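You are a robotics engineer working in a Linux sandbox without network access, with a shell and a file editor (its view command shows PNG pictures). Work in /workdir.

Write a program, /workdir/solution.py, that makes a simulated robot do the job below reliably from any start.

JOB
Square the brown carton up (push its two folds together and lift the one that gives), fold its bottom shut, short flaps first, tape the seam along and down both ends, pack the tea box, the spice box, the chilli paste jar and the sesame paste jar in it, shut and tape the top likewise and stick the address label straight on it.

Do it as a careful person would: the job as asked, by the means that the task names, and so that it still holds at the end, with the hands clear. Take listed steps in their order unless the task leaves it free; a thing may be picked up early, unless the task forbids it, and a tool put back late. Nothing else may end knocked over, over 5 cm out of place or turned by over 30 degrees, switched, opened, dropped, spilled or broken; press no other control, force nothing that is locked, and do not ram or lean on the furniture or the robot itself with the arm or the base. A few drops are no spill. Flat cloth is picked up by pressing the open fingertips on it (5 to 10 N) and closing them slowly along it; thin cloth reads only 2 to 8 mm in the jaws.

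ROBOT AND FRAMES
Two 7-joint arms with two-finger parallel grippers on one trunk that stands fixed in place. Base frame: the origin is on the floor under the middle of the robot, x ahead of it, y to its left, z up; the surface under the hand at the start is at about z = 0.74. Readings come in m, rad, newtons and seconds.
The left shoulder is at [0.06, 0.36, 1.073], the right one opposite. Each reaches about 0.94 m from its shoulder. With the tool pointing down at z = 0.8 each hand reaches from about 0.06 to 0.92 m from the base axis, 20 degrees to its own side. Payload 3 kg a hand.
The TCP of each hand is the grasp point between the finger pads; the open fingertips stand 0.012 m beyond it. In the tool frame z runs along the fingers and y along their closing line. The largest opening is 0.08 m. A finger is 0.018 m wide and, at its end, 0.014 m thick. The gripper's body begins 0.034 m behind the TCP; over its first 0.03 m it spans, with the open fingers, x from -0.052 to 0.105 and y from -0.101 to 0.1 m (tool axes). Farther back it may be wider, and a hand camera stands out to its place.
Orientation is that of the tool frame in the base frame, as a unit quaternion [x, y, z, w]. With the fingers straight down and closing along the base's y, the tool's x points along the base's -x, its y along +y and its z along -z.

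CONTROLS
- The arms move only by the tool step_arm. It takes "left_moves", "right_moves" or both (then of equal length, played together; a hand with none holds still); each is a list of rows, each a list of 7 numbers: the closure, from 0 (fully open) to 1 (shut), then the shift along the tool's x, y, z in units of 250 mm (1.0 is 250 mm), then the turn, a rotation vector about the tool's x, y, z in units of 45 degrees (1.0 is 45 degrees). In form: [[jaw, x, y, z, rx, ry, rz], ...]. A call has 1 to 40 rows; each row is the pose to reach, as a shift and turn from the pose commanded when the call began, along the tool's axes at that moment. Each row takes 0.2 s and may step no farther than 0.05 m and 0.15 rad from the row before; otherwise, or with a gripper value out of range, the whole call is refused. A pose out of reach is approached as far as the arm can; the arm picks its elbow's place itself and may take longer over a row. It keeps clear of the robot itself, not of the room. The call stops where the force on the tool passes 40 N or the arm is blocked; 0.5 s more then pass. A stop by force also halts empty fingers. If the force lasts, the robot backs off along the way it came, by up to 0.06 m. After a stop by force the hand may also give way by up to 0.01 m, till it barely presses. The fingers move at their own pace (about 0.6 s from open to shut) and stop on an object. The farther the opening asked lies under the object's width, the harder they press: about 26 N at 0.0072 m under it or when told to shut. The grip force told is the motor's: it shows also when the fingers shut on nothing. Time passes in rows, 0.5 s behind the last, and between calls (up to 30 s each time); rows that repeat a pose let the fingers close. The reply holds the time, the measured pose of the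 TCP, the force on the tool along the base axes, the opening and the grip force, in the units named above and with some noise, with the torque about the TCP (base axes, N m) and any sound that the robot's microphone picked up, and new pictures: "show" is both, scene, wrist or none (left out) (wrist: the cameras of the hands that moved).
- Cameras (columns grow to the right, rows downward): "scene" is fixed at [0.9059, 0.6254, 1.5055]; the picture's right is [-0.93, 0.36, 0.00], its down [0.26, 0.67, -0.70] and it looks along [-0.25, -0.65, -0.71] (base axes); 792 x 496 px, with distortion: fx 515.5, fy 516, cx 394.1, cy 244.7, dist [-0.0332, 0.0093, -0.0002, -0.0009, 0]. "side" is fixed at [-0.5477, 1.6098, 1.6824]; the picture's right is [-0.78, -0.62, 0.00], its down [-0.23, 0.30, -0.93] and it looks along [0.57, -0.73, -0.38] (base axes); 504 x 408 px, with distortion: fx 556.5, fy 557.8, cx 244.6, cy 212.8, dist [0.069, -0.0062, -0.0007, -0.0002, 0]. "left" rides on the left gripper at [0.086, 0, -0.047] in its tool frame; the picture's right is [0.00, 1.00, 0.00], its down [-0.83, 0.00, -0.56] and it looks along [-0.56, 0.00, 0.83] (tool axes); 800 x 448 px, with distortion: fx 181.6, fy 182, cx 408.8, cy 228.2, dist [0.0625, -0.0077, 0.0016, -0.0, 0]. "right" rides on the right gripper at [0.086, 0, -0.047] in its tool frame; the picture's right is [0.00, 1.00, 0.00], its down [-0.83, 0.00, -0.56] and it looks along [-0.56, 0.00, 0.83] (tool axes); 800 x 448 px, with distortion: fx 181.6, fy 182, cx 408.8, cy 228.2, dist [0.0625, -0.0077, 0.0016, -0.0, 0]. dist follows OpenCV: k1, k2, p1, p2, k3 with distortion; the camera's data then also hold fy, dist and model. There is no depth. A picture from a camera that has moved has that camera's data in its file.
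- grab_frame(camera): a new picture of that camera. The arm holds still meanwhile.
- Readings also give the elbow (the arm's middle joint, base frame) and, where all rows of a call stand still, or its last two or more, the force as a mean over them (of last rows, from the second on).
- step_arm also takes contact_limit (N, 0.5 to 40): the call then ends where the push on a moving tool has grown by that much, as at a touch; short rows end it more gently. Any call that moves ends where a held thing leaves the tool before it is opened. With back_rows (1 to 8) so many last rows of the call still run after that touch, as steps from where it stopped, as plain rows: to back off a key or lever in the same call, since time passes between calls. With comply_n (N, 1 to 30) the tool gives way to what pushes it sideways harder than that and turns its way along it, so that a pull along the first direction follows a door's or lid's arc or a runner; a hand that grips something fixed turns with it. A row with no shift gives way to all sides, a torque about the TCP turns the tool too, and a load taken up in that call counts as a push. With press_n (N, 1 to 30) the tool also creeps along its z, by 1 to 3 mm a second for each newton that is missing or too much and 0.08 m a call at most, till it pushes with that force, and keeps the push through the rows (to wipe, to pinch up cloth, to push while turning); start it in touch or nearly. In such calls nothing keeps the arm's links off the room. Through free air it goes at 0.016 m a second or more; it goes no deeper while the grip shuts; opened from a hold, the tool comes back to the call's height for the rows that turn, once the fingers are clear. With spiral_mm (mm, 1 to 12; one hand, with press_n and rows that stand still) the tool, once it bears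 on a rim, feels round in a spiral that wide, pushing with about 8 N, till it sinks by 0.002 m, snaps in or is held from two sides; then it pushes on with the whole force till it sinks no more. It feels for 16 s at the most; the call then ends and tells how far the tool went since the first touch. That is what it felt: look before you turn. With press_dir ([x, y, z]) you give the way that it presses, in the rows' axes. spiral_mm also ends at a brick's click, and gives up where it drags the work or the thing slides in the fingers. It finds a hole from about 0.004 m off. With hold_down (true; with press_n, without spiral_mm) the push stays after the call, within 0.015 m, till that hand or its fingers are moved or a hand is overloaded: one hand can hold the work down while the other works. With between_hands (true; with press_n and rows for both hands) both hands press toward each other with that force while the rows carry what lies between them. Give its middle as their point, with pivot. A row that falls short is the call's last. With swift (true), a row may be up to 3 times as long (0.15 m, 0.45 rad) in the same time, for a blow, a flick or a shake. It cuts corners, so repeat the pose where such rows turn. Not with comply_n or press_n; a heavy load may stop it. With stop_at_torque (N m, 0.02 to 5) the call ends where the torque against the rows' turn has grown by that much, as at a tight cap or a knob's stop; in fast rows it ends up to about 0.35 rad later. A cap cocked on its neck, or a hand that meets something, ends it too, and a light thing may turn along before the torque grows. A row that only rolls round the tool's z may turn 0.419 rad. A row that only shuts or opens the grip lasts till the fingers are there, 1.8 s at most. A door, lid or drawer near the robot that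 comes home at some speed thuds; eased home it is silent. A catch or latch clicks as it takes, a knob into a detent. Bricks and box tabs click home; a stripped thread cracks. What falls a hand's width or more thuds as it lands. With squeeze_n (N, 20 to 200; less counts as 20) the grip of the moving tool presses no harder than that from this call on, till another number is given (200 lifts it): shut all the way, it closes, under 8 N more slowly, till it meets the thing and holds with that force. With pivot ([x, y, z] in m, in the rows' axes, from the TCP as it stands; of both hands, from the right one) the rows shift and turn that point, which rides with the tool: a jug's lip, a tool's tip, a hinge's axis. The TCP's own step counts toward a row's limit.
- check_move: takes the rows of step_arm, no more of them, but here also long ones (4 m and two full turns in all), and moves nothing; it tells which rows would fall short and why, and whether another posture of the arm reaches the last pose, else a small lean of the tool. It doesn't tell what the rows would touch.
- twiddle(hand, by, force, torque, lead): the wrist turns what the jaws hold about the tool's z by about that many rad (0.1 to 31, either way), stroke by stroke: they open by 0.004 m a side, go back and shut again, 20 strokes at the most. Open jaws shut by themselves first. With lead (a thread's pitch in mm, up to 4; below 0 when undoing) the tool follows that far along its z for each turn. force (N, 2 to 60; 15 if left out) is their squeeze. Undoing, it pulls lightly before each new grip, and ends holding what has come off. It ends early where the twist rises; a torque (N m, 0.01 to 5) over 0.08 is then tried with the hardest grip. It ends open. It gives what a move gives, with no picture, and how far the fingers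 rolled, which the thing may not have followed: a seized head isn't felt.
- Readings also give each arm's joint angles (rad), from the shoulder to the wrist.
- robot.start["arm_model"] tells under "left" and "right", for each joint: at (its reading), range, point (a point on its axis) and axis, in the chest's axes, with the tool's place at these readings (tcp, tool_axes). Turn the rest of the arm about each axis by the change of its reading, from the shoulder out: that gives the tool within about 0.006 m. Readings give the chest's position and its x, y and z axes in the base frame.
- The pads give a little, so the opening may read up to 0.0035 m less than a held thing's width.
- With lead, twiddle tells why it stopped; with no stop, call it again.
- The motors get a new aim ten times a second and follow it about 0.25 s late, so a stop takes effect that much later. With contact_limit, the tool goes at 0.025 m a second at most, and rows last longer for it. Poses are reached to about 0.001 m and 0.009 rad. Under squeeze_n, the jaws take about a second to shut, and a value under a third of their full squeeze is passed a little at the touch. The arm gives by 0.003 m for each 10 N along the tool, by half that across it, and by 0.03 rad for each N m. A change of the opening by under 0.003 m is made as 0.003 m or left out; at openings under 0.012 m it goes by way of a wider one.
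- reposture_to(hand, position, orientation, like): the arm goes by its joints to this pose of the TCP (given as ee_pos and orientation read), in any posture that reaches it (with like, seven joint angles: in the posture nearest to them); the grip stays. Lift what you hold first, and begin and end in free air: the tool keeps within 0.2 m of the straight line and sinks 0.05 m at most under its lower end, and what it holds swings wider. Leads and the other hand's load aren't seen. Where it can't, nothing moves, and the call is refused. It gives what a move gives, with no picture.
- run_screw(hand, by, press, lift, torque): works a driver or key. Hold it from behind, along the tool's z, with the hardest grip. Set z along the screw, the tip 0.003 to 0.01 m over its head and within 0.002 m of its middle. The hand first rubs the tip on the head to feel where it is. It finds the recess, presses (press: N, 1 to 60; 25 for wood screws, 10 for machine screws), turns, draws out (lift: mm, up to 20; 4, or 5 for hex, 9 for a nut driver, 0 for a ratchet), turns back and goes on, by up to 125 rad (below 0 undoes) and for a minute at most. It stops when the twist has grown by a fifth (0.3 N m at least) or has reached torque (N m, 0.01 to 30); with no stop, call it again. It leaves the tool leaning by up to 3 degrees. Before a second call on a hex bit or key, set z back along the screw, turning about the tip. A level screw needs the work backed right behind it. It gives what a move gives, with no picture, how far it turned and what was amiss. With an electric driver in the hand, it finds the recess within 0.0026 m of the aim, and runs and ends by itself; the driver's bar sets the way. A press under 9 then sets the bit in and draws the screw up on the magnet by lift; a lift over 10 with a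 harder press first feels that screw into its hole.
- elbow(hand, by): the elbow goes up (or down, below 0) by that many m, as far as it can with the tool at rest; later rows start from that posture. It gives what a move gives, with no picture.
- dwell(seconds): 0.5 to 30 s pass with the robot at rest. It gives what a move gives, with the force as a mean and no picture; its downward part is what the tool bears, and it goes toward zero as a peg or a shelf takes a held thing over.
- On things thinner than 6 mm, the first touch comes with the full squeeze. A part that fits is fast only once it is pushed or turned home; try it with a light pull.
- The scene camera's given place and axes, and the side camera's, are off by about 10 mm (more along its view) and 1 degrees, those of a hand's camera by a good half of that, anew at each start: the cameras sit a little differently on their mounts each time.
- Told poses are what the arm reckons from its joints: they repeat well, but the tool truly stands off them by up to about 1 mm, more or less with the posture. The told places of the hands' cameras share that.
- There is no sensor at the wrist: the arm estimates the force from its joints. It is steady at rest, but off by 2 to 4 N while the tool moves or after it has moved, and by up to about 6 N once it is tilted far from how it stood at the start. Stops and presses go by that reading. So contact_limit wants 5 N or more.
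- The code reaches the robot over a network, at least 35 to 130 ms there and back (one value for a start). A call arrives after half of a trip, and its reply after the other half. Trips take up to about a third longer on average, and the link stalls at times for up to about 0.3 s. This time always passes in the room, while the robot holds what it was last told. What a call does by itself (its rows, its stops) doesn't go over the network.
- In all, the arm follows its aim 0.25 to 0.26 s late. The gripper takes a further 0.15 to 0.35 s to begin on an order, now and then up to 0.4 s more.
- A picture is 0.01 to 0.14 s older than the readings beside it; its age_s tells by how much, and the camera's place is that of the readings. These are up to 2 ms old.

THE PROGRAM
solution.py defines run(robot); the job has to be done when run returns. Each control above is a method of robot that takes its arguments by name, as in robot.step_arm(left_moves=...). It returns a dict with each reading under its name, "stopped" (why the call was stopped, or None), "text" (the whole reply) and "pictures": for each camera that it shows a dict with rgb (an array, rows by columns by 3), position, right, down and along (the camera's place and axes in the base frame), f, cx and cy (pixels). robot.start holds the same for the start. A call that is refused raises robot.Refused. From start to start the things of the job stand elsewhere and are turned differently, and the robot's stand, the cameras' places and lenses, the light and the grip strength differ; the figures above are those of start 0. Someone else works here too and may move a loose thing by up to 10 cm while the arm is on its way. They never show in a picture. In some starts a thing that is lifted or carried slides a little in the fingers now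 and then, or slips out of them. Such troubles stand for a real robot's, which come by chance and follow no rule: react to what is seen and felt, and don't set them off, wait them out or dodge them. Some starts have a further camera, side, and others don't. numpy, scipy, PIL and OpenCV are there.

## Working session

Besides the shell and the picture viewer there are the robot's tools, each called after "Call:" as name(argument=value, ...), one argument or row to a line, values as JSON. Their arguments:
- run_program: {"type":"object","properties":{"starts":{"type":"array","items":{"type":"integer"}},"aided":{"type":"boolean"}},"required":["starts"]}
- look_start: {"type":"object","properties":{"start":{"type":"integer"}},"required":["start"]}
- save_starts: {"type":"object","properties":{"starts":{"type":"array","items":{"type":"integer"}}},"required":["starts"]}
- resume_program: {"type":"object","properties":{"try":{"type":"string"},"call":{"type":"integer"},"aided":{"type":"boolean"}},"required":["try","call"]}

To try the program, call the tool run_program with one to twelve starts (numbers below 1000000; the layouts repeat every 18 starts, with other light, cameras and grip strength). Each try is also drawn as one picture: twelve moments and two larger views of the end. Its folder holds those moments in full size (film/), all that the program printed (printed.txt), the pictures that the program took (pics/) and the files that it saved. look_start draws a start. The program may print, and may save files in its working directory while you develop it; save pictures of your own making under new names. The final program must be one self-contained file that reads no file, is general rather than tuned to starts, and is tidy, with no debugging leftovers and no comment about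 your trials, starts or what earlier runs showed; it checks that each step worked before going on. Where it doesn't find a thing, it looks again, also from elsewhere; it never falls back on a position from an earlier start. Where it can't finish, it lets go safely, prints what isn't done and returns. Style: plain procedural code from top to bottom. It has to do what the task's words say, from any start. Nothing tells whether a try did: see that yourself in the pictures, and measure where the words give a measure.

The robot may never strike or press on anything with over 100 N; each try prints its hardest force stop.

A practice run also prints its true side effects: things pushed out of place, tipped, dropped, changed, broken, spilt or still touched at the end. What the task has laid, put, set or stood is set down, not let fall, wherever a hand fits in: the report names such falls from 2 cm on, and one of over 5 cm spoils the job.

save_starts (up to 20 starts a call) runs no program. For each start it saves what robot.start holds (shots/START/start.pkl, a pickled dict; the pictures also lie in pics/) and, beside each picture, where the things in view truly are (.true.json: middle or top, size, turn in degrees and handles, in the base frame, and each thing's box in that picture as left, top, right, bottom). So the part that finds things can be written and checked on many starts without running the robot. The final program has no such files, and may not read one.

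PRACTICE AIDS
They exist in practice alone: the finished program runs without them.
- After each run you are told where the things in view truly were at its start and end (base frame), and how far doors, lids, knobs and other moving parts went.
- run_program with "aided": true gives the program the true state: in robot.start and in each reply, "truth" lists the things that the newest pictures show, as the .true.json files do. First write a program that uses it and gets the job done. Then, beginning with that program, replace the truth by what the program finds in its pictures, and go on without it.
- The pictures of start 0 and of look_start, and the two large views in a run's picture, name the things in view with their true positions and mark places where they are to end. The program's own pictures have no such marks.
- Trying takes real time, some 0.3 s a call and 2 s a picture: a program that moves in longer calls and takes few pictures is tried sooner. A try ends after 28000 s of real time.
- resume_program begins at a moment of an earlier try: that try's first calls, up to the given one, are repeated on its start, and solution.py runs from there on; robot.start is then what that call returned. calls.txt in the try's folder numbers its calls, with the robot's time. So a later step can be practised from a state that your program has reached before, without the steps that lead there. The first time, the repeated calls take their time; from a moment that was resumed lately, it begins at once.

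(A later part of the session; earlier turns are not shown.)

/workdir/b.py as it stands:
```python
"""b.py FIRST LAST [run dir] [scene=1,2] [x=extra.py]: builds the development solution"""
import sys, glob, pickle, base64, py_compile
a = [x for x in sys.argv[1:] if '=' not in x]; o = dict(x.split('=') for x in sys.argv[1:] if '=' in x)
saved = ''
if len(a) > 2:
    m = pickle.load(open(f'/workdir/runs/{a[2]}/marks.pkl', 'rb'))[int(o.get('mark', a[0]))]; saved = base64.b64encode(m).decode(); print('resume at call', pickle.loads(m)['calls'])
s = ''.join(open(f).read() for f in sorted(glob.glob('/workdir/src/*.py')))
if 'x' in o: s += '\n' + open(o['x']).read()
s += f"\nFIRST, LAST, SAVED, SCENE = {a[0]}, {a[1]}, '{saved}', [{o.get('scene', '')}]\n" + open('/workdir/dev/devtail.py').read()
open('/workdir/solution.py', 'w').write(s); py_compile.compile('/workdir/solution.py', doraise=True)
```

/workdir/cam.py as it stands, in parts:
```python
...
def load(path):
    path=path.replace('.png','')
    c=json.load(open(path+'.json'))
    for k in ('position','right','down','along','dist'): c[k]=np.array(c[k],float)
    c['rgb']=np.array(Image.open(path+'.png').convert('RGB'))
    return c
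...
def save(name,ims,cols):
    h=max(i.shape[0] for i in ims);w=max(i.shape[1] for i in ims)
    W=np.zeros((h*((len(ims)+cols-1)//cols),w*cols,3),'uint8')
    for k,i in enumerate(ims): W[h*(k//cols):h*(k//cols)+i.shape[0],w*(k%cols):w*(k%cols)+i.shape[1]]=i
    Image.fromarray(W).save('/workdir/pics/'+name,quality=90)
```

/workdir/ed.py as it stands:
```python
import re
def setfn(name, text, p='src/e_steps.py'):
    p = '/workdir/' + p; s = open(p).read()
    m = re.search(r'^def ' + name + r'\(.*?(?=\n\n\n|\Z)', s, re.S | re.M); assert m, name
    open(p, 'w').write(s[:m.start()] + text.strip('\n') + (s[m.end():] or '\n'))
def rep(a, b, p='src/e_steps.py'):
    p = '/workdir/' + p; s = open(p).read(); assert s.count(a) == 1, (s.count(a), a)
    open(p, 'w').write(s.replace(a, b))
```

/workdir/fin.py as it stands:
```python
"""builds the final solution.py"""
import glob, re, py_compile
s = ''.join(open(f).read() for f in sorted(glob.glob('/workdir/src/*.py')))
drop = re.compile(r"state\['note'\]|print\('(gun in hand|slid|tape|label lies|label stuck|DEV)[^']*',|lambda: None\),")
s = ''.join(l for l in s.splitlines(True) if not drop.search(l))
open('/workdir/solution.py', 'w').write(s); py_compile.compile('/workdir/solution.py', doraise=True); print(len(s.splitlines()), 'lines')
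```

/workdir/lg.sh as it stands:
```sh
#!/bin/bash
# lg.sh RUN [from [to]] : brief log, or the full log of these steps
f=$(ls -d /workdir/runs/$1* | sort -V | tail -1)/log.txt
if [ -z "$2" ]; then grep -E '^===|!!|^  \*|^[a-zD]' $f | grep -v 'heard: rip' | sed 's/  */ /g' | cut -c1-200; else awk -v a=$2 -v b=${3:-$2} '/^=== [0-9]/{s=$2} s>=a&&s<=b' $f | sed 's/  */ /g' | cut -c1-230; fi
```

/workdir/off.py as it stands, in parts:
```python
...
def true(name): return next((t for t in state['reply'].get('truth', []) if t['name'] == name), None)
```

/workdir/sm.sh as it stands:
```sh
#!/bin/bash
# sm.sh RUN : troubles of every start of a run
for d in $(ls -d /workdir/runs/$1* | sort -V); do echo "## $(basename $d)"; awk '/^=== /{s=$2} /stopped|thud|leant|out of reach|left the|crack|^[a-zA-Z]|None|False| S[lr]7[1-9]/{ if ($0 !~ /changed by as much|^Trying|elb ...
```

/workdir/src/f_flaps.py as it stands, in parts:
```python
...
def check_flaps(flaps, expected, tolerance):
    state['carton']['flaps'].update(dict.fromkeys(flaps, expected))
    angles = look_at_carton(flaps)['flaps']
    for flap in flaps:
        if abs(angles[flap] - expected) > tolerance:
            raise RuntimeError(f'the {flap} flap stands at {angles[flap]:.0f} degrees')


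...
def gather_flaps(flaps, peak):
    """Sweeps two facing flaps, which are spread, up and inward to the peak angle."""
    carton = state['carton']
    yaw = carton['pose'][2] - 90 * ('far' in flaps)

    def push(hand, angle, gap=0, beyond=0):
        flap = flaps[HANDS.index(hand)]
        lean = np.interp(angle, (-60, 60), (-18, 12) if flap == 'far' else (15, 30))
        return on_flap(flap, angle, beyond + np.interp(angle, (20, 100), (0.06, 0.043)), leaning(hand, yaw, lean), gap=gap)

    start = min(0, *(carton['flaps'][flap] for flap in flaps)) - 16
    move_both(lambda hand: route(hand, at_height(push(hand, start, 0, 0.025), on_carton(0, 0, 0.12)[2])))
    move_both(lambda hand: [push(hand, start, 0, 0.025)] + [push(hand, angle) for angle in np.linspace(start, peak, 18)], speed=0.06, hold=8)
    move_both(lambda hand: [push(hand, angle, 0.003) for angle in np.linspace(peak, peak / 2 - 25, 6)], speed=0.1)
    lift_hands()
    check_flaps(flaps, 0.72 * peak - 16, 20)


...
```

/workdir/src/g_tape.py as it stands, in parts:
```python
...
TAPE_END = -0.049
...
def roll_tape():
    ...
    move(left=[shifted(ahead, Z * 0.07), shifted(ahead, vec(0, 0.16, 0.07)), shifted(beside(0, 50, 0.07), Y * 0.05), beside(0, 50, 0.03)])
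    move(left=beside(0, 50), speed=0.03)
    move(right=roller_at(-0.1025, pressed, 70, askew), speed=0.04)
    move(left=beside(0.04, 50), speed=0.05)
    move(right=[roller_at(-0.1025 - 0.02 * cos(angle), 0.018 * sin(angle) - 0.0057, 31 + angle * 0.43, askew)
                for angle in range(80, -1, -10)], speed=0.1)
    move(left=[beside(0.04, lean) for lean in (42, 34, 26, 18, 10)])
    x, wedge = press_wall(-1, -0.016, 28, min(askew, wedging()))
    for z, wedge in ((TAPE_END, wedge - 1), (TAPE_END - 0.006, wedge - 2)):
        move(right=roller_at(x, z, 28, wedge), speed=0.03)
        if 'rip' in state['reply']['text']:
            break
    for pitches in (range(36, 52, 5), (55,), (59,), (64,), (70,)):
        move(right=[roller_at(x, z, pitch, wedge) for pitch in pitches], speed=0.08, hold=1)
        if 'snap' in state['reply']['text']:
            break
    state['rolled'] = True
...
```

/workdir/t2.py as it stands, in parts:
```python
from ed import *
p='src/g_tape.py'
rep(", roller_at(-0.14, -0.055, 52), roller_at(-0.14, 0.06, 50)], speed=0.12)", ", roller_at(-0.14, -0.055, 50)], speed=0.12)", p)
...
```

```bash
cd /workdir && cat tl.sh; ./tl.sh 087_start28 8 | cut -c1-130 | head -44; ./lg.sh 087_start26 15 | sed 's/ |C.* w/ w/' | cut -c1-170; for s in 18 20 23 24 28 29 32 33 34; do ./lg.sh 087_start$s 15 | grep '\* carton' | sed 's/true.* t:/t:/' ; done
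```

```text
#!/bin/bash
# tl.sh RUN STEP : the taping part of a log
./lg.sh $1 $2 | sed 's/ |C.*//; s/ q-\?[0-9][^ ]* el[^ ]*//g; s/ l:[^r]* r:/ r:/; s/stopped in row[^;]*;[^;]*;/STOP/' | sed -n '/^gun in/,$p' | grep -v "^\[[0-9]*\] l:[^r]*$" | grep -E "rol-?[0-9]+,-?[0-9],|^[a-zA-Z]|\* gun|heard|STOP" | sed 's, r:[^ ]* , ,; s,heard: ,,' | cut -c1-100
gun in hand [-1. -0.5 3. ] 0.59
[103] F2,-0,-5 w22 !!rol131,-0,-49 T-0.07 a-0.3 
[105] F1,-0,-5 w22 !!rol124,0,-49 T0.17 a-0.3 
[106] e2,-1,1 F5,-0,-6 w26 !!rip; rol89,3,-35 T-0.89 a-1.7 
[107] e2,-1,1 F6,0,-6 w26 !!rol86,4,-35 T-0.90 a-1.9 
[108] e3,-2,1 F6,0,-5 w26 !!rol83,3,-35 T-0.87 a-1.7 
[109] F2,-0,-5 w22 !!rip; rol101,0,23 T0.15 a0.1 
[110] F2,-0,-6 w22 !!rol101,0,23 T0.24 a0.1 
[111] e0,0,16 F2,0,-2 w22 !!rip; stopped in row 7 (right hand): the force on the tool changed by as 
slid 5.3 0.0
[113] e1,-1,3 F2,-1,5 w22 !!rip, rip; rol36,0,12 T0.33 a-0.2 
[116] e1,-2,-0 F3,-1,3 w22 !!rip, rip, rip, rip, rip; rol-98,-1,9 T-0.27 a-1.1 
[118] e0,-2,-3 F2,0,-5 w22 !!rol-122,-1,-9 T0.17 a-0.1 
[120] e1,-3,-3 F1,0,-5 w22 !!rol-122,-2,-19 T0.16 a0.0 
[121] e-2,-2,-4 F-4,-0,-6 w26 !!rip; rol-101,-2,14 T0.75 a0.8 
[122] e-1,-2,-4 F-4,-0,-6 w26 !!rol-97,-2,13 T0.85 a0.9 
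[123] e-2,-2,-4 F-4,-0,-5 w27 !!rol-96,-1,-16 T1.00 a0.8 
[124] e-2,-1,-4 F-4,1,-6 w27 !!rol-95,-0,-20 T0.86 a1.0 
[125] e-2,-1,-3 F-5,-0,-3 w28 !!snap; rol-81,-2,-31 T0.71 a0.7 
[126] e0,-3,-3 F2,-1,-6 w24 !!rol-137,-3,-51 T0.19 a-0.7 
 * gun 607,-401 21.7 0.0 (177) true 607,-402,769 y22 t0 
tape 3 3 3 3 4 6 6 7 6 7 7 7 6 6 6 0 0 0 4 9 7 7 7 7 7 7 7 7 7 7
failed tape_seam:1812 < go:2064 RuntimeError: the tape has gaps
Trying again to tape the bottom: the tape has gaps.
 * gun 606,-401 21.7 0.0 (178) true 607,-402,769 y22 t0 
[156] F2,1,-5 w22 !!rol141,1,-49 T0.13 a-0.3 
gun in hand [-1. -1.2 3. ] 0.63
[160] F1,0,-5 w22 !!rol131,-0,-49 T0.07 a-0.1 
[162] F2,0,-5 w22 !!rol123,-0,-49 T0.10 a-0.1 
[163] e2,-1,1 F6,-1,-6 w26 !!rip; rol89,3,-35 T-0.64 a-1.8 
[164] e2,-1,1 F6,-1,-6 w26 !!rol86,3,-35 T-0.95 a-1.8 
[165] e2,-1,1 F6,-1,-6 w26 !!rol83,3,-36 T-0.92 a-1.9 
[166] F2,1,-6 w22 !!rip; rol102,-0,23 T-0.03 a0.1 
[167] F2,1,-6 w22 !!rol102,-0,23 T-0.03 a0.1 
[168] e0,-0,17 F2,-0,-2 w22 !!rip; stopped in row 7 (right hand): the force on the tool changed by a
slid 6.2 0.0
[170] e-0,0,3 F2,-0,4 w22 !!rip, rip; rol34,1,11 T0.21 a0.1 
[173] F2,0,1 w22 !!rip, rip, rip, rip; rol-99,-0,10 T-0.37 a-1.0 
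[175] e-0,-1,-3 F1,0,-6 w22 !!rol-123,-1,-9 T0.31 a0.3 
[177] e0,-1,-3 F2,-1,-6 w22 !!rol-122,-0,-18 T0.15 a-0.3 
[178] e-1,0,-3 F-2,0,-7 w26 !!rip; rol-100,-0,15 T0.57 a0.6 
[179] e-2,0,-3 F-4,-0,-6 w26 !!rol-97,-0,15 T0.79 a0.7 
[180] e-1,0,-3 F-3,-0,-5 w27 !!rip; rol-96,1,-16 T0.84 a1.0 
[181] e-2,0,-2 F-3,1,-6 w27 !!snap; rol-83,-0,-26 T0.96 a0.7 
=== 15 fold the top's short flaps t=568.6
[248] l:777,27,965 F0,0,1 w0 r:403,30,965 F0,-1,-1 w0 
[249] l:658,26,851 e-3,-1,6 F-9,2,15 w0 r:525,29,846 F2,0,2 w0 q0.6,0.5,0.1,2.1,-1.3,0.4,1.8 el234,-235,1319 
[250] l:685,27,908 F0,0,-0 w0 r:501,29,906 F0,2,-1 w0 
[251] l:685,28,956 F2,-0,-0 w0 r:501,29,955 F-0,0,-0 w0 
[252] l:574,178,1042 F1,-0,-1 w80 r:574,-122,1042 F0,0,-1 w80 w88 b:90/90/./. t:-53/-53/55/52
 * carton True 572,30 y-1.8 sk-2.1 -53/-54/46/39 (92 0) true 575,29,748 y178 t 88 b:90/90/./. t:-53/-53/55/52
failed check_flaps:1150 < gather_flaps:1221 < <lambda>:1970 < go:2064 RuntimeError: the near flap stands at 39 degrees
Trying again to fold the top's short flaps: the near flap stands at 39 degrees.
[253] l:574,178,1060 F-0,0,0 w80 
[254] r:574,-122,1060 F-1,-1,-1 w80 
[255] reposture_to l:550,360,1100 e-24,182,40 F-0,-1,-0 w80 
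[256] reposture_to r:550,-359,1100 e-24,-238,40 F0,1,-2 w80 
[257] l:551,180,1043 F0,0,-0 w80 r:551,-120,1042 F-1,-1,-0 w80 w88 b:90/90/./. t:-53/-53/55/52
 * carton True 571,30 y-1.9 sk-2.1 -53/-54/45/37 (93 -0) true 575,29,748 y178 t 88 b:90/90/./. t:-53/-53/55/52
=== 15 fold the top's short flaps t=595.7
[258] l:709,26,965 F1,1,1 w0 r:428,35,966 F0,1,-0 w0 
[259] l:637,28,847 e-0,-0,2 F-4,-0,3 w0 r:503,32,848 e1,-0,2 F2,-0,6 w0 q0.4,0.5,0.4,2.2,-1.3,0.5,1.9 el244,-257,1322 
[260] l:662,27,909 F0,-1,-1 w0 r:478,33,907 F1,1,-0 w0 
[261] l:662,28,955 F0,-1,0 w0 r:478,32,955 F-1,1,-0 w0 
[262] l:551,180,1042 F-0,1,-0 w80 r:552,-120,1043 F0,-0,-0 w80 w88 b:90/90/./. t:-53/-53/58/57
 * carton True 571,30 y-1.8 sk-2.0 -53/-54/37/46 (93 0) true 575,29,748 y178 t 88 b:90/90/./. t:-53/-53/58/57
failed check_flaps:1150 < gather_flaps:1221 < <lambda>:1970 < go:2064 RuntimeError: the far flap stands at 37 degrees
Trying again to fold the top's short flaps: the far flap stands at 37 degrees.
[263] l:552,180,1060 F-0,-1,-0 w80 
[264] r:552,-120,1060 F0,-0,0 w80 
[265] reposture_to l:550,361,1100 e-1,181,40 F0,-0,0 w80 
[266] reposture_to r:550,-361,1100 e-2,-241,40 F1,0,-1 w80 
[267] l:551,180,1043 F-0,0,-1 w80 r:552,-120,1043 F-0,-1,-2 w80 w88 b:90/90/./. t:-53/-53/58/57
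 * carton True 571,30 y-1.8 sk-2.0 -53/-54/37/46 (91 -0) true 575,29,748 y178 t 88 b:90/90/./. t:-53/-53/58/57
=== 15 fold the top's short flaps t=620.7
[268] l:709,25,965 F1,0,0 w0 r:427,34,965 F-1,1,-1 w0 
[269] l:636,28,847 F-3,-1,4 w0 r:503,32,848 e1,-0,2 F1,-0,5 w0 q0.4,0.5,0.3,2.2,-1.3,0.5,1.9 el241,-254,1323 
[270] l:662,28,909 F-0,0,0 w0 r:478,32,908 F0,1,-2 w0 
[271] l:662,27,956 F0,-0,-0 w0 r:478,32,956 F-0,1,-1 w0 
[272] l:551,180,1043 F0,-0,0 w80 r:551,-120,1043 F-0,-1,-1 w80 w88 b:90/90/./. t:-53/-53/60/59
 * carton True 571,30 y-1.8 sk-2.1 -53/-54/46/51 (94 -0) true 575,29,748 y178 t 88 b:90/90/./. t:-53/-53/60/59
 * carton True 573,33 y-1.8 sk-2.0 -53/-54/50/60 (93 0) t:-53/-53/56/50
 * carton True 572,33 y-1.7 sk-2.3 -53/-54/49/57 (83 -0) t:-53/-53/56/51
 * carton True 553,31 y0.1 sk-2.0 -54/-54/52/61 (92 0) t:-53/-53/56/52
 * carton True 555,31 y-1.5 sk-1.9 -54/-53/54/56 (96 0) t:-53/-54/56/52
 * carton True 554,30 y-1.0 sk-2.1 -53/-54/54/62 (92 -0) t:-53/-53/56/51
 * carton True 607,34 y-4.0 sk-2.2 -54/-54/49/56 (96 0) t:-53/-53/55/50
 * carton True 575,31 y-2.2 sk-2.0 -53/-53/37/54 (92 0) t:-53/-53/56/52
 * carton True 576,31 y-2.1 sk-2.1 -53/-53/37/53 (91 -0) t:-53/-53/56/52
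 * carton True 576,32 y-2.2 sk-2.1 -53/-54/42/49 (91 0) t:-53/-53/58/56
 * carton True 550,28 y-0.1 sk-1.9 -54/-54/51/58 (93 -0) t:-54/-53/56/51
 * carton True 556,31 y-0.6 sk-2.0 -53/-55/48/57 (94 -0) t:-53/-53/56/52
```

```bash
cd /workdir && cat > e_tmp.py <<'EOF'
from ed import *
G='src/g_tape.py'; F='src/f_flaps.py'; D='src/d_things.py'
rep("check_flaps(flaps, 0.72 * peak - 16, 20)", "check_flaps(flaps, 0.64 * peak - 16, 22)", F)
rep("for z, wedge in ((TAPE_END, wedge - 1), (TAPE_END - 0.006, wedge - 2)):", "for z, wedge in [(TAPE_END - 0.006 * more, wedge - 1 - more) for more in range(3)]:", G)
EOF
python3 e_tmp.py; python3 fin.py
```

```text
2018 lines
```

Call:
run_program(
  starts=[49,36],
)

```text
start 49: the program ran to its end; ended at 824 s after 338 calls; force stops 0; side effects: none; picture: runs/089_start49/film.png
truly, at the start (base frame, m): brown carton middle [0.632, -0.179, 0.742], turned -65.0 degrees; tea box middle [0.553, 0.056, 0.777], turned -144.0 degrees; brown carton inside top [0.592, -0.198, 0.818], turned -65.0 degrees; spice box middle [0.506, 0.19, 0.775], turned 150.0 degrees; chilli paste jar middle [0.727, 0.05, 0.777], turned -22.0 degrees; sesame paste jar middle [0.824, -0.021, 0.773], turned 128.0 degrees; address label middle [0.888, -0.433, 0.815], turned -86.0 degrees; brown carton back bottom flap middle [0.615, -0.352, 0.751], turned to 0.0 degrees (shut 90.0, open 0.0); brown carton back wall middle [0.695, -0.315, 0.751], turned to 178.0 degrees (shut 90.0, open 0.0); brown carton front bottom flap middle [0.551, -0.217, 0.742], turned to 0.0 degrees (shut 90.0, open 0.0); brown carton left bottom flap middle [0.542, -0.188, 0.748], turned to 0.0 degrees (shut 90.0, open 0.0); red tape gun middle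 [0.73, -0.587, 0.769], turned 5.0 degrees; brown carton left top flap middle [0.696, -0.116, 0.748], turned to 0.0 degrees (shut 90.0, open 0.0); brown carton left wall middle [0.619, -0.152, 0.748], turned to 2.0 degrees (shut 90.0, open 0.0); brown carton back top flap middle [0.776, -0.278, 0.751], turned to 0.0 degrees (shut 90.0, open 0.0)
truly, at the end (base frame, m): brown carton middle [0.602, -0.045, 0.792], turned 179.0 degrees; tea box middle [0.559, 0.068, 0.785], turned -91.0 degrees; spice box middle [0.643, 0.066, 0.782], turned 89.0 degrees; chilli paste jar middle [0.645, -0.008, 0.784], turned -17.0 degrees; sesame paste jar middle [0.558, -0.005, 0.78], turned -89.0 degrees; address label middle [0.597, 0.064, 0.845], turned -91.0 degrees; brown carton back top flap middle [0.598, 0.071, 0.843], turned to 90.2 degrees (shut 90.0, open 0.0); brown carton back wall middle [0.599, 0.109, 0.792], turned to 92.6 degrees (shut 90.0, open 0.0); brown carton right top flap middle [0.532, 0.035, 0.839], turned to 89.9 degrees (shut 90.0, open 0.0); brown carton left top flap middle [0.669, 0.029, 0.839], turned to 89.9 degrees (shut 90.0, open 0.0); brown carton front top flap middle [0.603, -0.007, 0.843], turned to 90.2 degrees (shut 90.0, open 0.0); red tape gun middle [0.742, -0.569, 0.769], turned 5.0 degrees
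truly, parts that move: brown carton back bottom flap turns from 90 (shut) to 0 (open) degrees: 0 at the start, 0 to 90.3 on the way, 90 at the end; brown carton back wall turns from 90 (shut) to 0 (open) degrees: 178 at the start, 45 to 178 on the way, 92.6 at the end; brown carton front bottom flap turns from 90 (shut) to 0 (open) degrees: 0 at the start, 0 to 90.4 on the way, 90 at the end; brown carton left bottom flap turns from 90 (shut) to 0 (open) degrees: 0 at the start, 0 to 110.5 on the way, 89.7 at the end; brown carton left top flap turns from 90 (shut) to 0 (open) degrees: 0 at the start, -101.2 to 102.5 on the way, 89.9 at the end; brown carton left wall turns from 90 (shut) to 0 (open) degrees: 2 at the start, 2 to 135 on the way, 87.4 at the end; brown carton back top flap turns from 90 (shut) to 0 (open) degrees: 0 at the start, -100.5 to 90.3 on the way, 90.2 at the end; brown carton front top flap turns from 90 (shut) to 0 (open) degrees: 0 at the start, -100.7 to 90.3 on the way, 90.2 at the end
The carton is packed, taped and labelled.

start 36: the program ran to its end; ended at 853 s after 340 calls; force stops 0; side effects: none; picture: runs/089_start36/film.png
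truly, at the start (base frame, m): brown carton middle [0.626, 0.048, 0.742], turned -62.0 degrees; tea box middle [0.836, 0.203, 0.777], turned -18.0 degrees; brown carton inside top [0.587, 0.028, 0.818], turned -62.0 degrees; spice box middle [0.665, 0.35, 0.775], turned 113.0 degrees; chilli paste jar middle [0.686, 0.228, 0.777], turned 111.0 degrees; sesame paste jar middle [0.565, 0.314, 0.773], turned 84.0 degrees; address label middle [0.811, -0.238, 0.815], turned -106.0 degrees; brown carton back bottom flap middle [0.617, -0.126, 0.751], turned to 0.0 degrees (shut 90.0, open 0.0); brown carton back wall middle [0.696, -0.084, 0.751], turned to 178.0 degrees (shut 90.0, open 0.0); brown carton front bottom flap middle [0.547, 0.007, 0.742], turned to 0.0 degrees (shut 90.0, open 0.0); brown carton left bottom flap middle [0.537, 0.036, 0.748], turned to 0.0 degrees (shut 90.0, open 0.0); brown carton back top flap middle [0.774, -0.043, 0.751], turned to 0.0 degrees (shut 90.0, open 0.0); brown carton left wall middle [0.612, 0.075, 0.748], turned to 2.0 degrees (shut 90.0, open 0.0); label feeder middle [0.836, -0.245, 0.777], turned -106.0 degrees; brown carton left top flap middle [0.687, 0.114, 0.748], turned to 0.0 degrees (shut 90.0, open 0.0); brown carton front top flap middle [0.705, 0.09, 0.742], turned to 0.0 degrees (shut 90.0, open 0.0)
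truly, at the end (base frame, m): brown carton middle [0.601, -0.045, 0.792], turned 179.0 degrees; tea box middle [0.558, 0.066, 0.785], turned -91.0 degrees; brown carton inside top [0.603, 0.032, 0.748], turned 179.0 degrees; spice box middle [0.644, 0.065, 0.782], turned 90.0 degrees; chilli paste jar middle [0.644, -0.006, 0.784], turned 116.0 degrees; sesame paste jar middle [0.557, -0.004, 0.78], turned 81.0 degrees; address label middle [0.599, 0.065, 0.845], turned -91.0 degrees; red tape gun middle [0.72, -0.403, 0.769], turned -2.0 degrees; brown carton back top flap middle [0.597, 0.071, 0.843], turned to 90.2 degrees (shut 90.0, open 0.0); brown carton back wall middle [0.598, 0.109, 0.792], turned to 92.5 degrees (shut 90.0, open 0.0); brown carton right top flap middle [0.531, 0.035, 0.839], turned to 89.9 degrees (shut 90.0, open 0.0); brown carton left top flap middle [0.668, 0.029, 0.839], turned to 89.9 degrees (shut 90.0, open 0.0); brown carton front top flap middle [0.602, -0.007, 0.843], turned to 90.2 degrees (shut 90.0, open 0.0); label feeder middle [0.837, -0.245, 0.777], turned -106.0 degrees
truly, parts that move: brown carton back bottom flap turns from 90 (shut) to 0 (open) degrees: 0 at the start, 0 to 90.3 on the way, 90 at the end; brown carton back wall turns from 90 (shut) to 0 (open) degrees: 178 at the start, 45 to 178 on the way, 92.5 at the end; brown carton front bottom flap turns from 90 (shut) to 0 (open) degrees: 0 at the start, 0 to 90.3 on the way, 90 at the end; brown carton left bottom flap turns from 90 (shut) to 0 (open) degrees: 0 at the start, 0 to 112 on the way, 89.7 at the end; brown carton back top flap turns from 90 (shut) to 0 (open) degrees: 0 at the start, -100.5 to 90.2 on the way, 90.2 at the end; brown carton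 left wall turns from 90 (shut) to 0 (open) degrees: 2 at the start, 2 to 135 on the way, 87.5 at the end; brown carton left top flap turns from 90 (shut) to 0 (open) degrees: 0 at the start, -101.7 to 102.5 on the way, 89.9 at the end; brown carton front top flap turns from 90 (shut) to 0 (open) degrees: 0 at the start, -101.5 to 90.3 on the way, 90.2 at the end
The carton is packed, taped and labelled.
```

View /workdir/runs/089_start49/film.png

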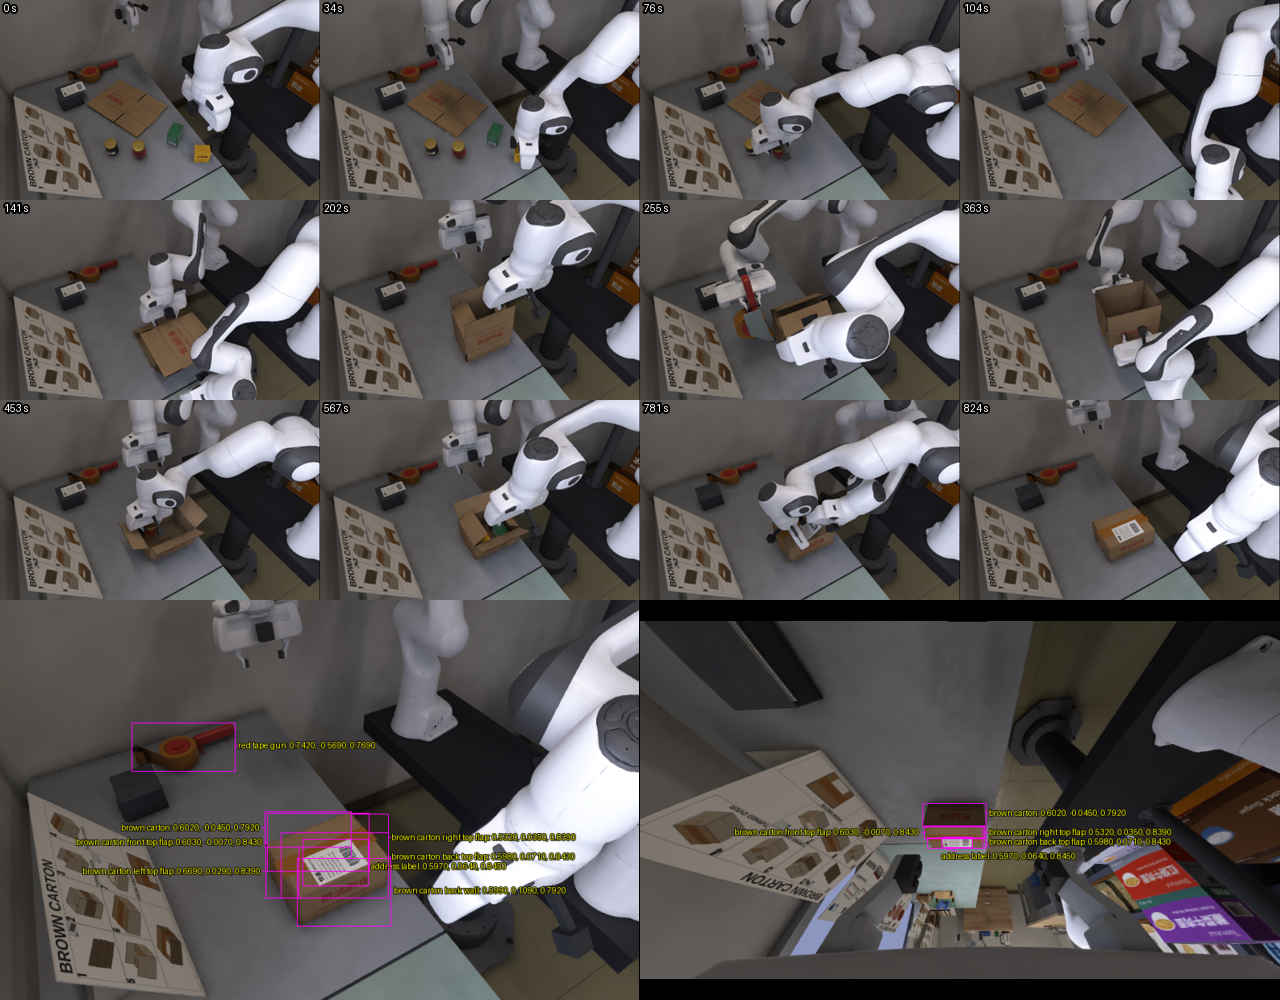

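```bash
cd /workdir && mkdir -p keep && cp solution.py keep/final_089.py && ls runs/089_start49/film | tr '\n' ' '
```

```text
00_0s.png 01_34s.png 02_76s.png 03_104s.png 04_141s.png 05_202s.png 06_255s.png 07_363s.png 08_453s.png 09_567s.png 10_781s.png 11_824s.png 
```

```bash
cd /workdir && ls pics | head -40; python3 - <<'EOF'
import json,glob
best=[]
for f in glob.glob('shots/*/pics/*.true.json'):
    d=json.load(open(f)); L=d if isinstance(d,list) else d.get('things',d.get('truth',[]))
    for t in L:
        if 'carton leaflet' in t.get('name',''):
            b=t.get('box') or t.get('box_px'); 
            if b: best.append(((b[2]-b[0])*(b[3]-b[1]),f,b))
print(sorted(best)[-5:])
EOF
```

```text
a.jpg
a.png
b.jpg
b.png
m0.jpg
m1.jpg
[]
```

```bash
cd /workdir && cat > /tmp/v.py <<'EOF'
import json,glob,cv2,numpy as np
from PIL import Image
# rectify the leaflet plane from the hand pictures that are closest to it
best=[]
for f in glob.glob('runs/089_start36/pics/*_left.json')+glob.glob('runs/089_start36/pics/*_right.json'):
    c=json.load(open(f)); p=np.array(c['position']); a=np.array(c['along']); d=np.array([.98,.08,.87])-p
    if d@a/np.linalg.norm(d)>.75: best.append((np.linalg.norm(d),f))
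best.sort(); print(best[:5]); ims=[]
for _,f in best[:2]: ims.append(np.array(Image.open(f.replace('.json','.png')).convert('RGB').crop((200,40,600,340)).resize((800,600),Image.LANCZOS)))
Image.fromarray(np.hstack(ims)).save('pics/a.jpg',quality=90)
EOF
python3 /tmp/v.py
```

```text
[(np.float64(0.48083454534798137), 'runs/089_start36/pics/008_left.json'), (np.float64(0.5275596459169332), 'runs/089_start36/pics/318_left.json'), (np.float64(0.5388962980017584), 'runs/089_start36/pics/128_left.json'), (np.float64(0.5884064836488463), 'runs/089_start36/pics/000_right.json'), (np.float64(0.6286700326880549), 'runs/089_start36/pics/176_right.json')]
```

View /workdir/pics/a.jpg

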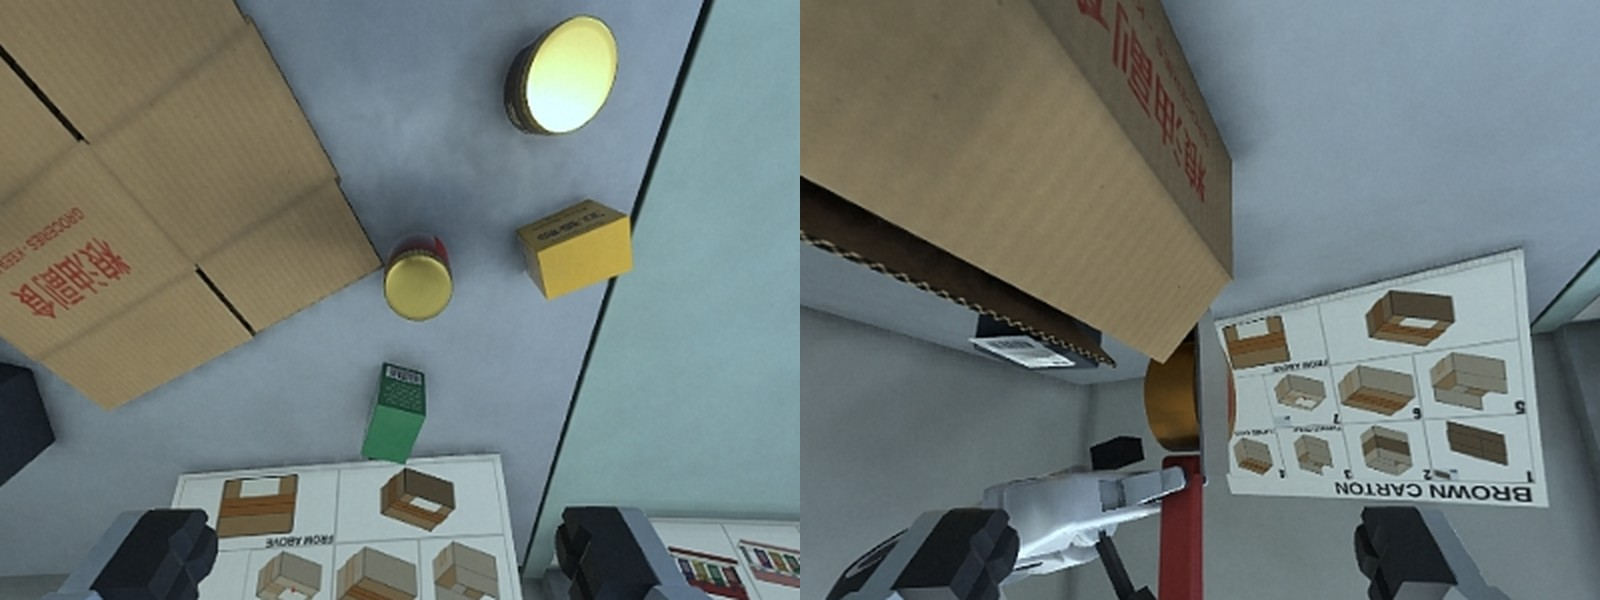

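```bash
cd /workdir && python3 b.py 0 19 && sed -i 's#/changed by as much|^Trying#/changed by as much|^Trying|^label lies|^The carton is|^tape ([2-9]|1[0-9]) (([2-9]|1[0-9]) ?)*$#' sm.sh
```

```text
(no output)
```

Call:
run_program(
  starts=[37,38,39,40,41,42,43,44,45,46,47,48],
  aided=true,
)

```text
start 37: the program ran to its end; ended at 1256 s after 533 calls; force stops 2, the hardest at 48 N; side effects: none; picture: runs/090_start37/film.png
truly, at the start (base frame, m): brown carton middle [0.618, -0.026, 0.742], turned -105.0 degrees; tea box middle [0.678, 0.196, 0.777], turned -18.0 degrees; brown carton inside top [0.575, -0.015, 0.818], turned -105.0 degrees; spice box middle [0.817, 0.13, 0.775], turned -100.0 degrees; chilli paste jar middle [0.463, 0.158, 0.777], turned 2.0 degrees; sesame paste jar middle [0.793, -0.057, 0.773], turned -4.0 degrees; address label middle [0.855, -0.383, 0.815], turned -80.0 degrees; brown carton back wall middle [0.58, -0.171, 0.751], turned to 178.0 degrees (shut 90.0, open 0.0); brown carton right bottom flap middle [0.49, -0.179, 0.744], turned to -0.0 degrees (shut 90.0, open 0.0); brown carton back bottom flap middle [0.494, -0.148, 0.751], turned to 0.0 degrees (shut 90.0, open 0.0); brown carton back top flap middle [0.666, -0.193, 0.751], turned to 0.0 degrees (shut 90.0, open 0.0); red tape gun middle [0.59, -0.48, 0.769], turned 15.0 degrees; brown carton front bottom flap middle [0.532, -0.003, 0.742], turned to 0.0 degrees (shut 90.0, open 0.0); brown carton front top flap middle [0.704, -0.048, 0.742], turned to 0.0 degrees (shut 90.0, open 0.0); brown carton left wall middle [0.626, 0.003, 0.748], turned to 2.0 degrees (shut 90.0, open 0.0); brown carton left bottom flap middle [0.544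, 0.025, 0.748], turned to 0.0 degrees (shut 90.0, open 0.0)
truly, at the end (base frame, m): brown carton middle [0.585, -0.045, 0.792], turned -180.0 degrees; tea box middle [0.538, 0.057, 0.785], turned -88.0 degrees; brown carton inside top [0.584, 0.032, 0.748], turned -180.0 degrees; spice box middle [0.625, 0.064, 0.782], turned -90.0 degrees; chilli paste jar middle [0.629, -0.01, 0.784], turned 12.0 degrees; sesame paste jar middle [0.537, -0.009, 0.78], turned 128.0 degrees; address label middle [0.58, 0.064, 0.845], turned -90.0 degrees; red tape gun middle [0.6, -0.458, 0.769], turned 16.0 degrees; brown carton back top flap middle [0.578, 0.07, 0.843], turned to 90.2 degrees (shut 90.0, open 0.0); brown carton back wall middle [0.577, 0.109, 0.792], turned to 92.6 degrees (shut 90.0, open 0.0); brown carton right top flap middle [0.512, 0.033, 0.839], turned to 89.9 degrees (shut 90.0, open 0.0); brown carton left top flap middle [0.65, 0.031, 0.839], turned to 89.9 degrees (shut 90.0, open 0.0); brown carton front top flap middle [0.585, -0.007, 0.843], turned to 90.2 degrees (shut 90.0, open 0.0)
truly, parts that move: brown carton back wall turns from 90 (shut) to 0 (open) degrees: 178 at the start, 45 to 178 on the way, 92.6 at the end; brown carton right bottom flap turns from 90 (shut) to 0 (open) degrees: -0 at the start, -0 to 110 on the way, 89.7 at the end; brown carton back bottom flap turns from 90 (shut) to 0 (open) degrees: 0 at the start, 0 to 90.3 on the way, 90 at the end; brown carton back top flap turns from 90 (shut) to 0 (open) degrees: 0 at the start, -101.7 to 90.3 on the way, 90.2 at the end; brown carton front bottom flap turns from 90 (shut) to 0 (open) degrees: 0 at the start, 0 to 90.4 on the way, 90 at the end; brown carton front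 top flap turns from 90 (shut) to 0 (open) degrees: 0 at the start, -100.3 to 90.3 on the way, 90.2 at the end; brown carton left wall turns from 90 (shut) to 0 (open) degrees: 2 at the start, 2 to 135 on the way, 87.4 at the end; brown carton left bottom flap turns from 90 (shut) to 0 (open) degrees: 0 at the start, 0 to 112.3 on the way, 89.7 at the end

start 38: the program ran to its end; ended at 972 s after 397 calls; force stops 0; side effects: none; picture: runs/090_start38/film.png
truly, at the start (base frame, m): brown carton middle [0.684, -0.035, 0.742], turned -100.0 degrees; tea box middle [0.762, 0.162, 0.777], turned -150.0 degrees; brown carton inside top [0.64, -0.027, 0.818], turned -100.0 degrees; spice box middle [0.895, 0.311, 0.775], turned 91.0 degrees; chilli paste jar middle [0.892, 0.162, 0.777], turned 124.0 degrees; sesame paste jar middle [0.625, 0.204, 0.773], turned 93.0 degrees; address label middle [0.946, -0.313, 0.815], turned -88.0 degrees; brown carton back bottom flap middle [0.571, -0.167, 0.751], turned to 0.0 degrees (shut 90.0, open 0.0); brown carton right bottom flap middle [0.569, -0.197, 0.744], turned to -0.0 degrees (shut 90.0, open 0.0); brown carton back wall middle [0.658, -0.183, 0.751], turned to 178.0 degrees (shut 90.0, open 0.0); brown carton back top flap middle [0.745, -0.198, 0.751], turned to 0.0 degrees (shut 90.0, open 0.0); red tape gun middle [0.691, -0.414, 0.769], turned 21.0 degrees; brown carton front bottom flap middle [0.597, -0.019, 0.742], turned to 0.0 degrees (shut 90.0, open 0.0); brown carton left bottom flap middle [0.606, 0.01, 0.748], turned to 0.0 degrees (shut 90.0, open 0.0); brown carton left wall middle [0.69, -0.005, 0.748], turned to 2.0 degrees (shut 90.0, open 0.0); brown carton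 front top flap middle [0.772, -0.051, 0.742], turned to 0.0 degrees (shut 90.0, open 0.0)
truly, at the end (base frame, m): brown carton middle [0.601, -0.038, 0.792], turned 177.0 degrees; tea box middle [0.561, 0.074, 0.785], turned 87.0 degrees; brown carton inside top [0.605, 0.038, 0.748], turned 177.0 degrees; spice box middle [0.646, 0.071, 0.782], turned 87.0 degrees; chilli paste jar middle [0.644, 0.0, 0.784], turned -108.0 degrees; sesame paste jar middle [0.557, 0.001, 0.78], turned 9.0 degrees; address label middle [0.6, 0.071, 0.845], turned -93.0 degrees; red tape gun middle [0.701, -0.397, 0.769], turned 17.0 degrees; brown carton back top flap middle [0.6, 0.077, 0.843], turned to 90.2 degrees (shut 90.0, open 0.0); brown carton back wall middle [0.602, 0.115, 0.792], turned to 92.6 degrees (shut 90.0, open 0.0); brown carton right top flap middle [0.533, 0.044, 0.839], turned to 89.9 degrees (shut 90.0, open 0.0); brown carton left top flap middle [0.67, 0.034, 0.839], turned to 89.9 degrees (shut 90.0, open 0.0); brown carton right wall middle [0.495, 0.044, 0.792], turned to 87.4 degrees (shut 90.0, open 0.0); brown carton front top flap middle [0.603, 0.0, 0.843], turned to 90.2 degrees (shut 90.0, open 0.0)
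truly, parts that move: brown carton back bottom flap turns from 90 (shut) to 0 (open) degrees: 0 at the start, 0 to 90.3 on the way, 90 at the end; brown carton right bottom flap turns from 90 (shut) to 0 (open) degrees: -0 at the start, -0 to 107.7 on the way, 89.7 at the end; brown carton back wall turns from 90 (shut) to 0 (open) degrees: 178 at the start, 45 to 178 on the way, 92.6 at the end; brown carton back top flap turns from 90 (shut) to 0 (open) degrees: 0 at the start, -101.7 to 90.3 on the way, 90.2 at the end; brown carton front bottom flap turns from 90 (shut) to 0 (open) degrees: 0 at the start, 0 to 90.3 on the way, 90 at the end; brown carton left bottom flap turns from 90 (shut) to 0 (open) degrees: 0 at the start, 0 to 110.8 on the way, 89.7 at the end; brown carton left wall turns from 90 (shut) to 0 (open) degrees: 2 at the start, 2 to 135 on the way, 87.4 at the end; brown carton front top flap turns from 90 (shut) to 0 (open) degrees: 0 at the start, -99.3 to 90.3 on the way, 90.2 at the end

start 39: the program ran to its end; ended at 973 s after 416 calls; force stops 0; side effects: none; picture: runs/090_start39/film.png
truly, at the start (base frame, m): brown carton middle [0.545, -0.105, 0.742], turned -90.0 degrees; tea box middle [0.393, 0.08, 0.777], turned 87.0 degrees; brown carton inside top [0.5, -0.105, 0.818], turned -90.0 degrees; spice box middle [0.721, 0.023, 0.775], turned -137.0 degrees; chilli paste jar middle [0.488, 0.046, 0.777], turned -17.0 degrees; sesame paste jar middle [0.704, 0.187, 0.773], turned 86.0 degrees; address label middle [0.75, -0.41, 0.815], turned -90.0 degrees; brown carton back wall middle [0.545, -0.255, 0.751], turned to 178.0 degrees (shut 90.0, open 0.0); brown carton back top flap middle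 [0.634, -0.255, 0.751], turned to 0.0 degrees (shut 90.0, open 0.0); brown carton back bottom flap middle [0.456, -0.255, 0.751], turned to 0.0 degrees (shut 90.0, open 0.0); brown carton left bottom flap middle [0.46, -0.075, 0.748], turned to 0.0 degrees (shut 90.0, open 0.0); brown carton left wall middle [0.545, -0.075, 0.748], turned to 2.0 degrees (shut 90.0, open 0.0); brown carton front top flap middle [0.634, -0.105, 0.742], turned to 0.0 degrees (shut 90.0, open 0.0); label feeder middle [0.776, -0.41, 0.777], turned -90.0 degrees; brown carton left top flap middle [0.63, -0.075, 0.748], turned to 0.0 degrees (shut 90.0, open 0.0); brown carton front bottom flap middle [0.456, -0.105, 0.742], turned to 0.0 degrees (shut 90.0, open 0.0)
truly, at the end (base frame, m): brown carton middle [0.545, -0.105, 0.742], turned -90.0 degrees; tea box middle [0.479, 0.676, 0.777], turned 90.0 degrees; brown carton inside top [0.5, -0.105, 0.818], turned -90.0 degrees; spice box middle [0.721, 0.023, 0.775], turned -137.0 degrees; chilli paste jar middle [0.488, 0.046, 0.777], turned -17.0 degrees; sesame paste jar middle [0.579, 0.675, 0.773], turned 86.0 degrees; address label middle [0.75, -0.41, 0.815], turned -90.0 degrees; brown carton right wall middle [0.545, -0.285, 0.744], turned to 2.0 degrees (shut 90.0, open 0.0); brown carton back wall middle [0.545, -0.255, 0.751], turned to 178.0 degrees (shut 90.0, open 0.0); brown carton right top flap middle [0.63, -0.285, 0.744], turned to -0.0 degrees (shut 90.0, open 0.0); brown carton back top flap middle [0.634, -0.255, 0.751], turned to 0.0 degrees (shut 90.0, open 0.0); brown carton right bottom flap middle [0.46, -0.285, 0.744], turned to -0.0 degrees (shut 90.0, open 0.0); brown carton back bottom flap middle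 [0.456, -0.255, 0.751], turned to 0.0 degrees (shut 90.0, open 0.0); red tape gun middle [0.579, -0.548, 0.769], turned 5.0 degrees; label feeder middle [0.776, -0.41, 0.777], turned -90.0 degrees; brown carton front top flap middle [0.634, -0.105, 0.742], turned to 0.0 degrees (shut 90.0, open 0.0)
truly, parts that move: brown carton back wall turns from 90 (shut) to 0 (open) degrees: 178 at the start, 178 to 178 on the way, 178 at the end; brown carton back top flap turns from 90 (shut) to 0 (open) degrees: 0 at the start, 0 to 0 on the way, 0 at the end; brown carton back bottom flap turns from 90 (shut) to 0 (open) degrees: 0 at the start, 0 to 0 on the way, 0 at the end; brown carton left bottom flap turns from 90 (shut) to 0 (open) degrees: 0 at the start, 0 to 0 on the way, 0 at the end; brown carton left wall turns from 90 (shut) to 0 (open) degrees: 2 at the start, 2 to 2 on the way, 2 at the end; brown carton front top flap turns from 90 (shut) to 0 (open) degrees: 0 at the start, 0 to 0 on the way, 0 at the end; brown carton left top flap turns from 90 (shut) to 0 (open) degrees: 0 at the start, 0 to 0 on the way, 0 at the end; brown carton front bottom flap turns from 90 (shut) to 0 (open) degrees: 0 at the start, 0 to 0 on the way, 0 at the end

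start 40: the program ran to its end; ended at 818 s after 337 calls; force stops 0; side effects: none; picture: runs/090_start40/film.png
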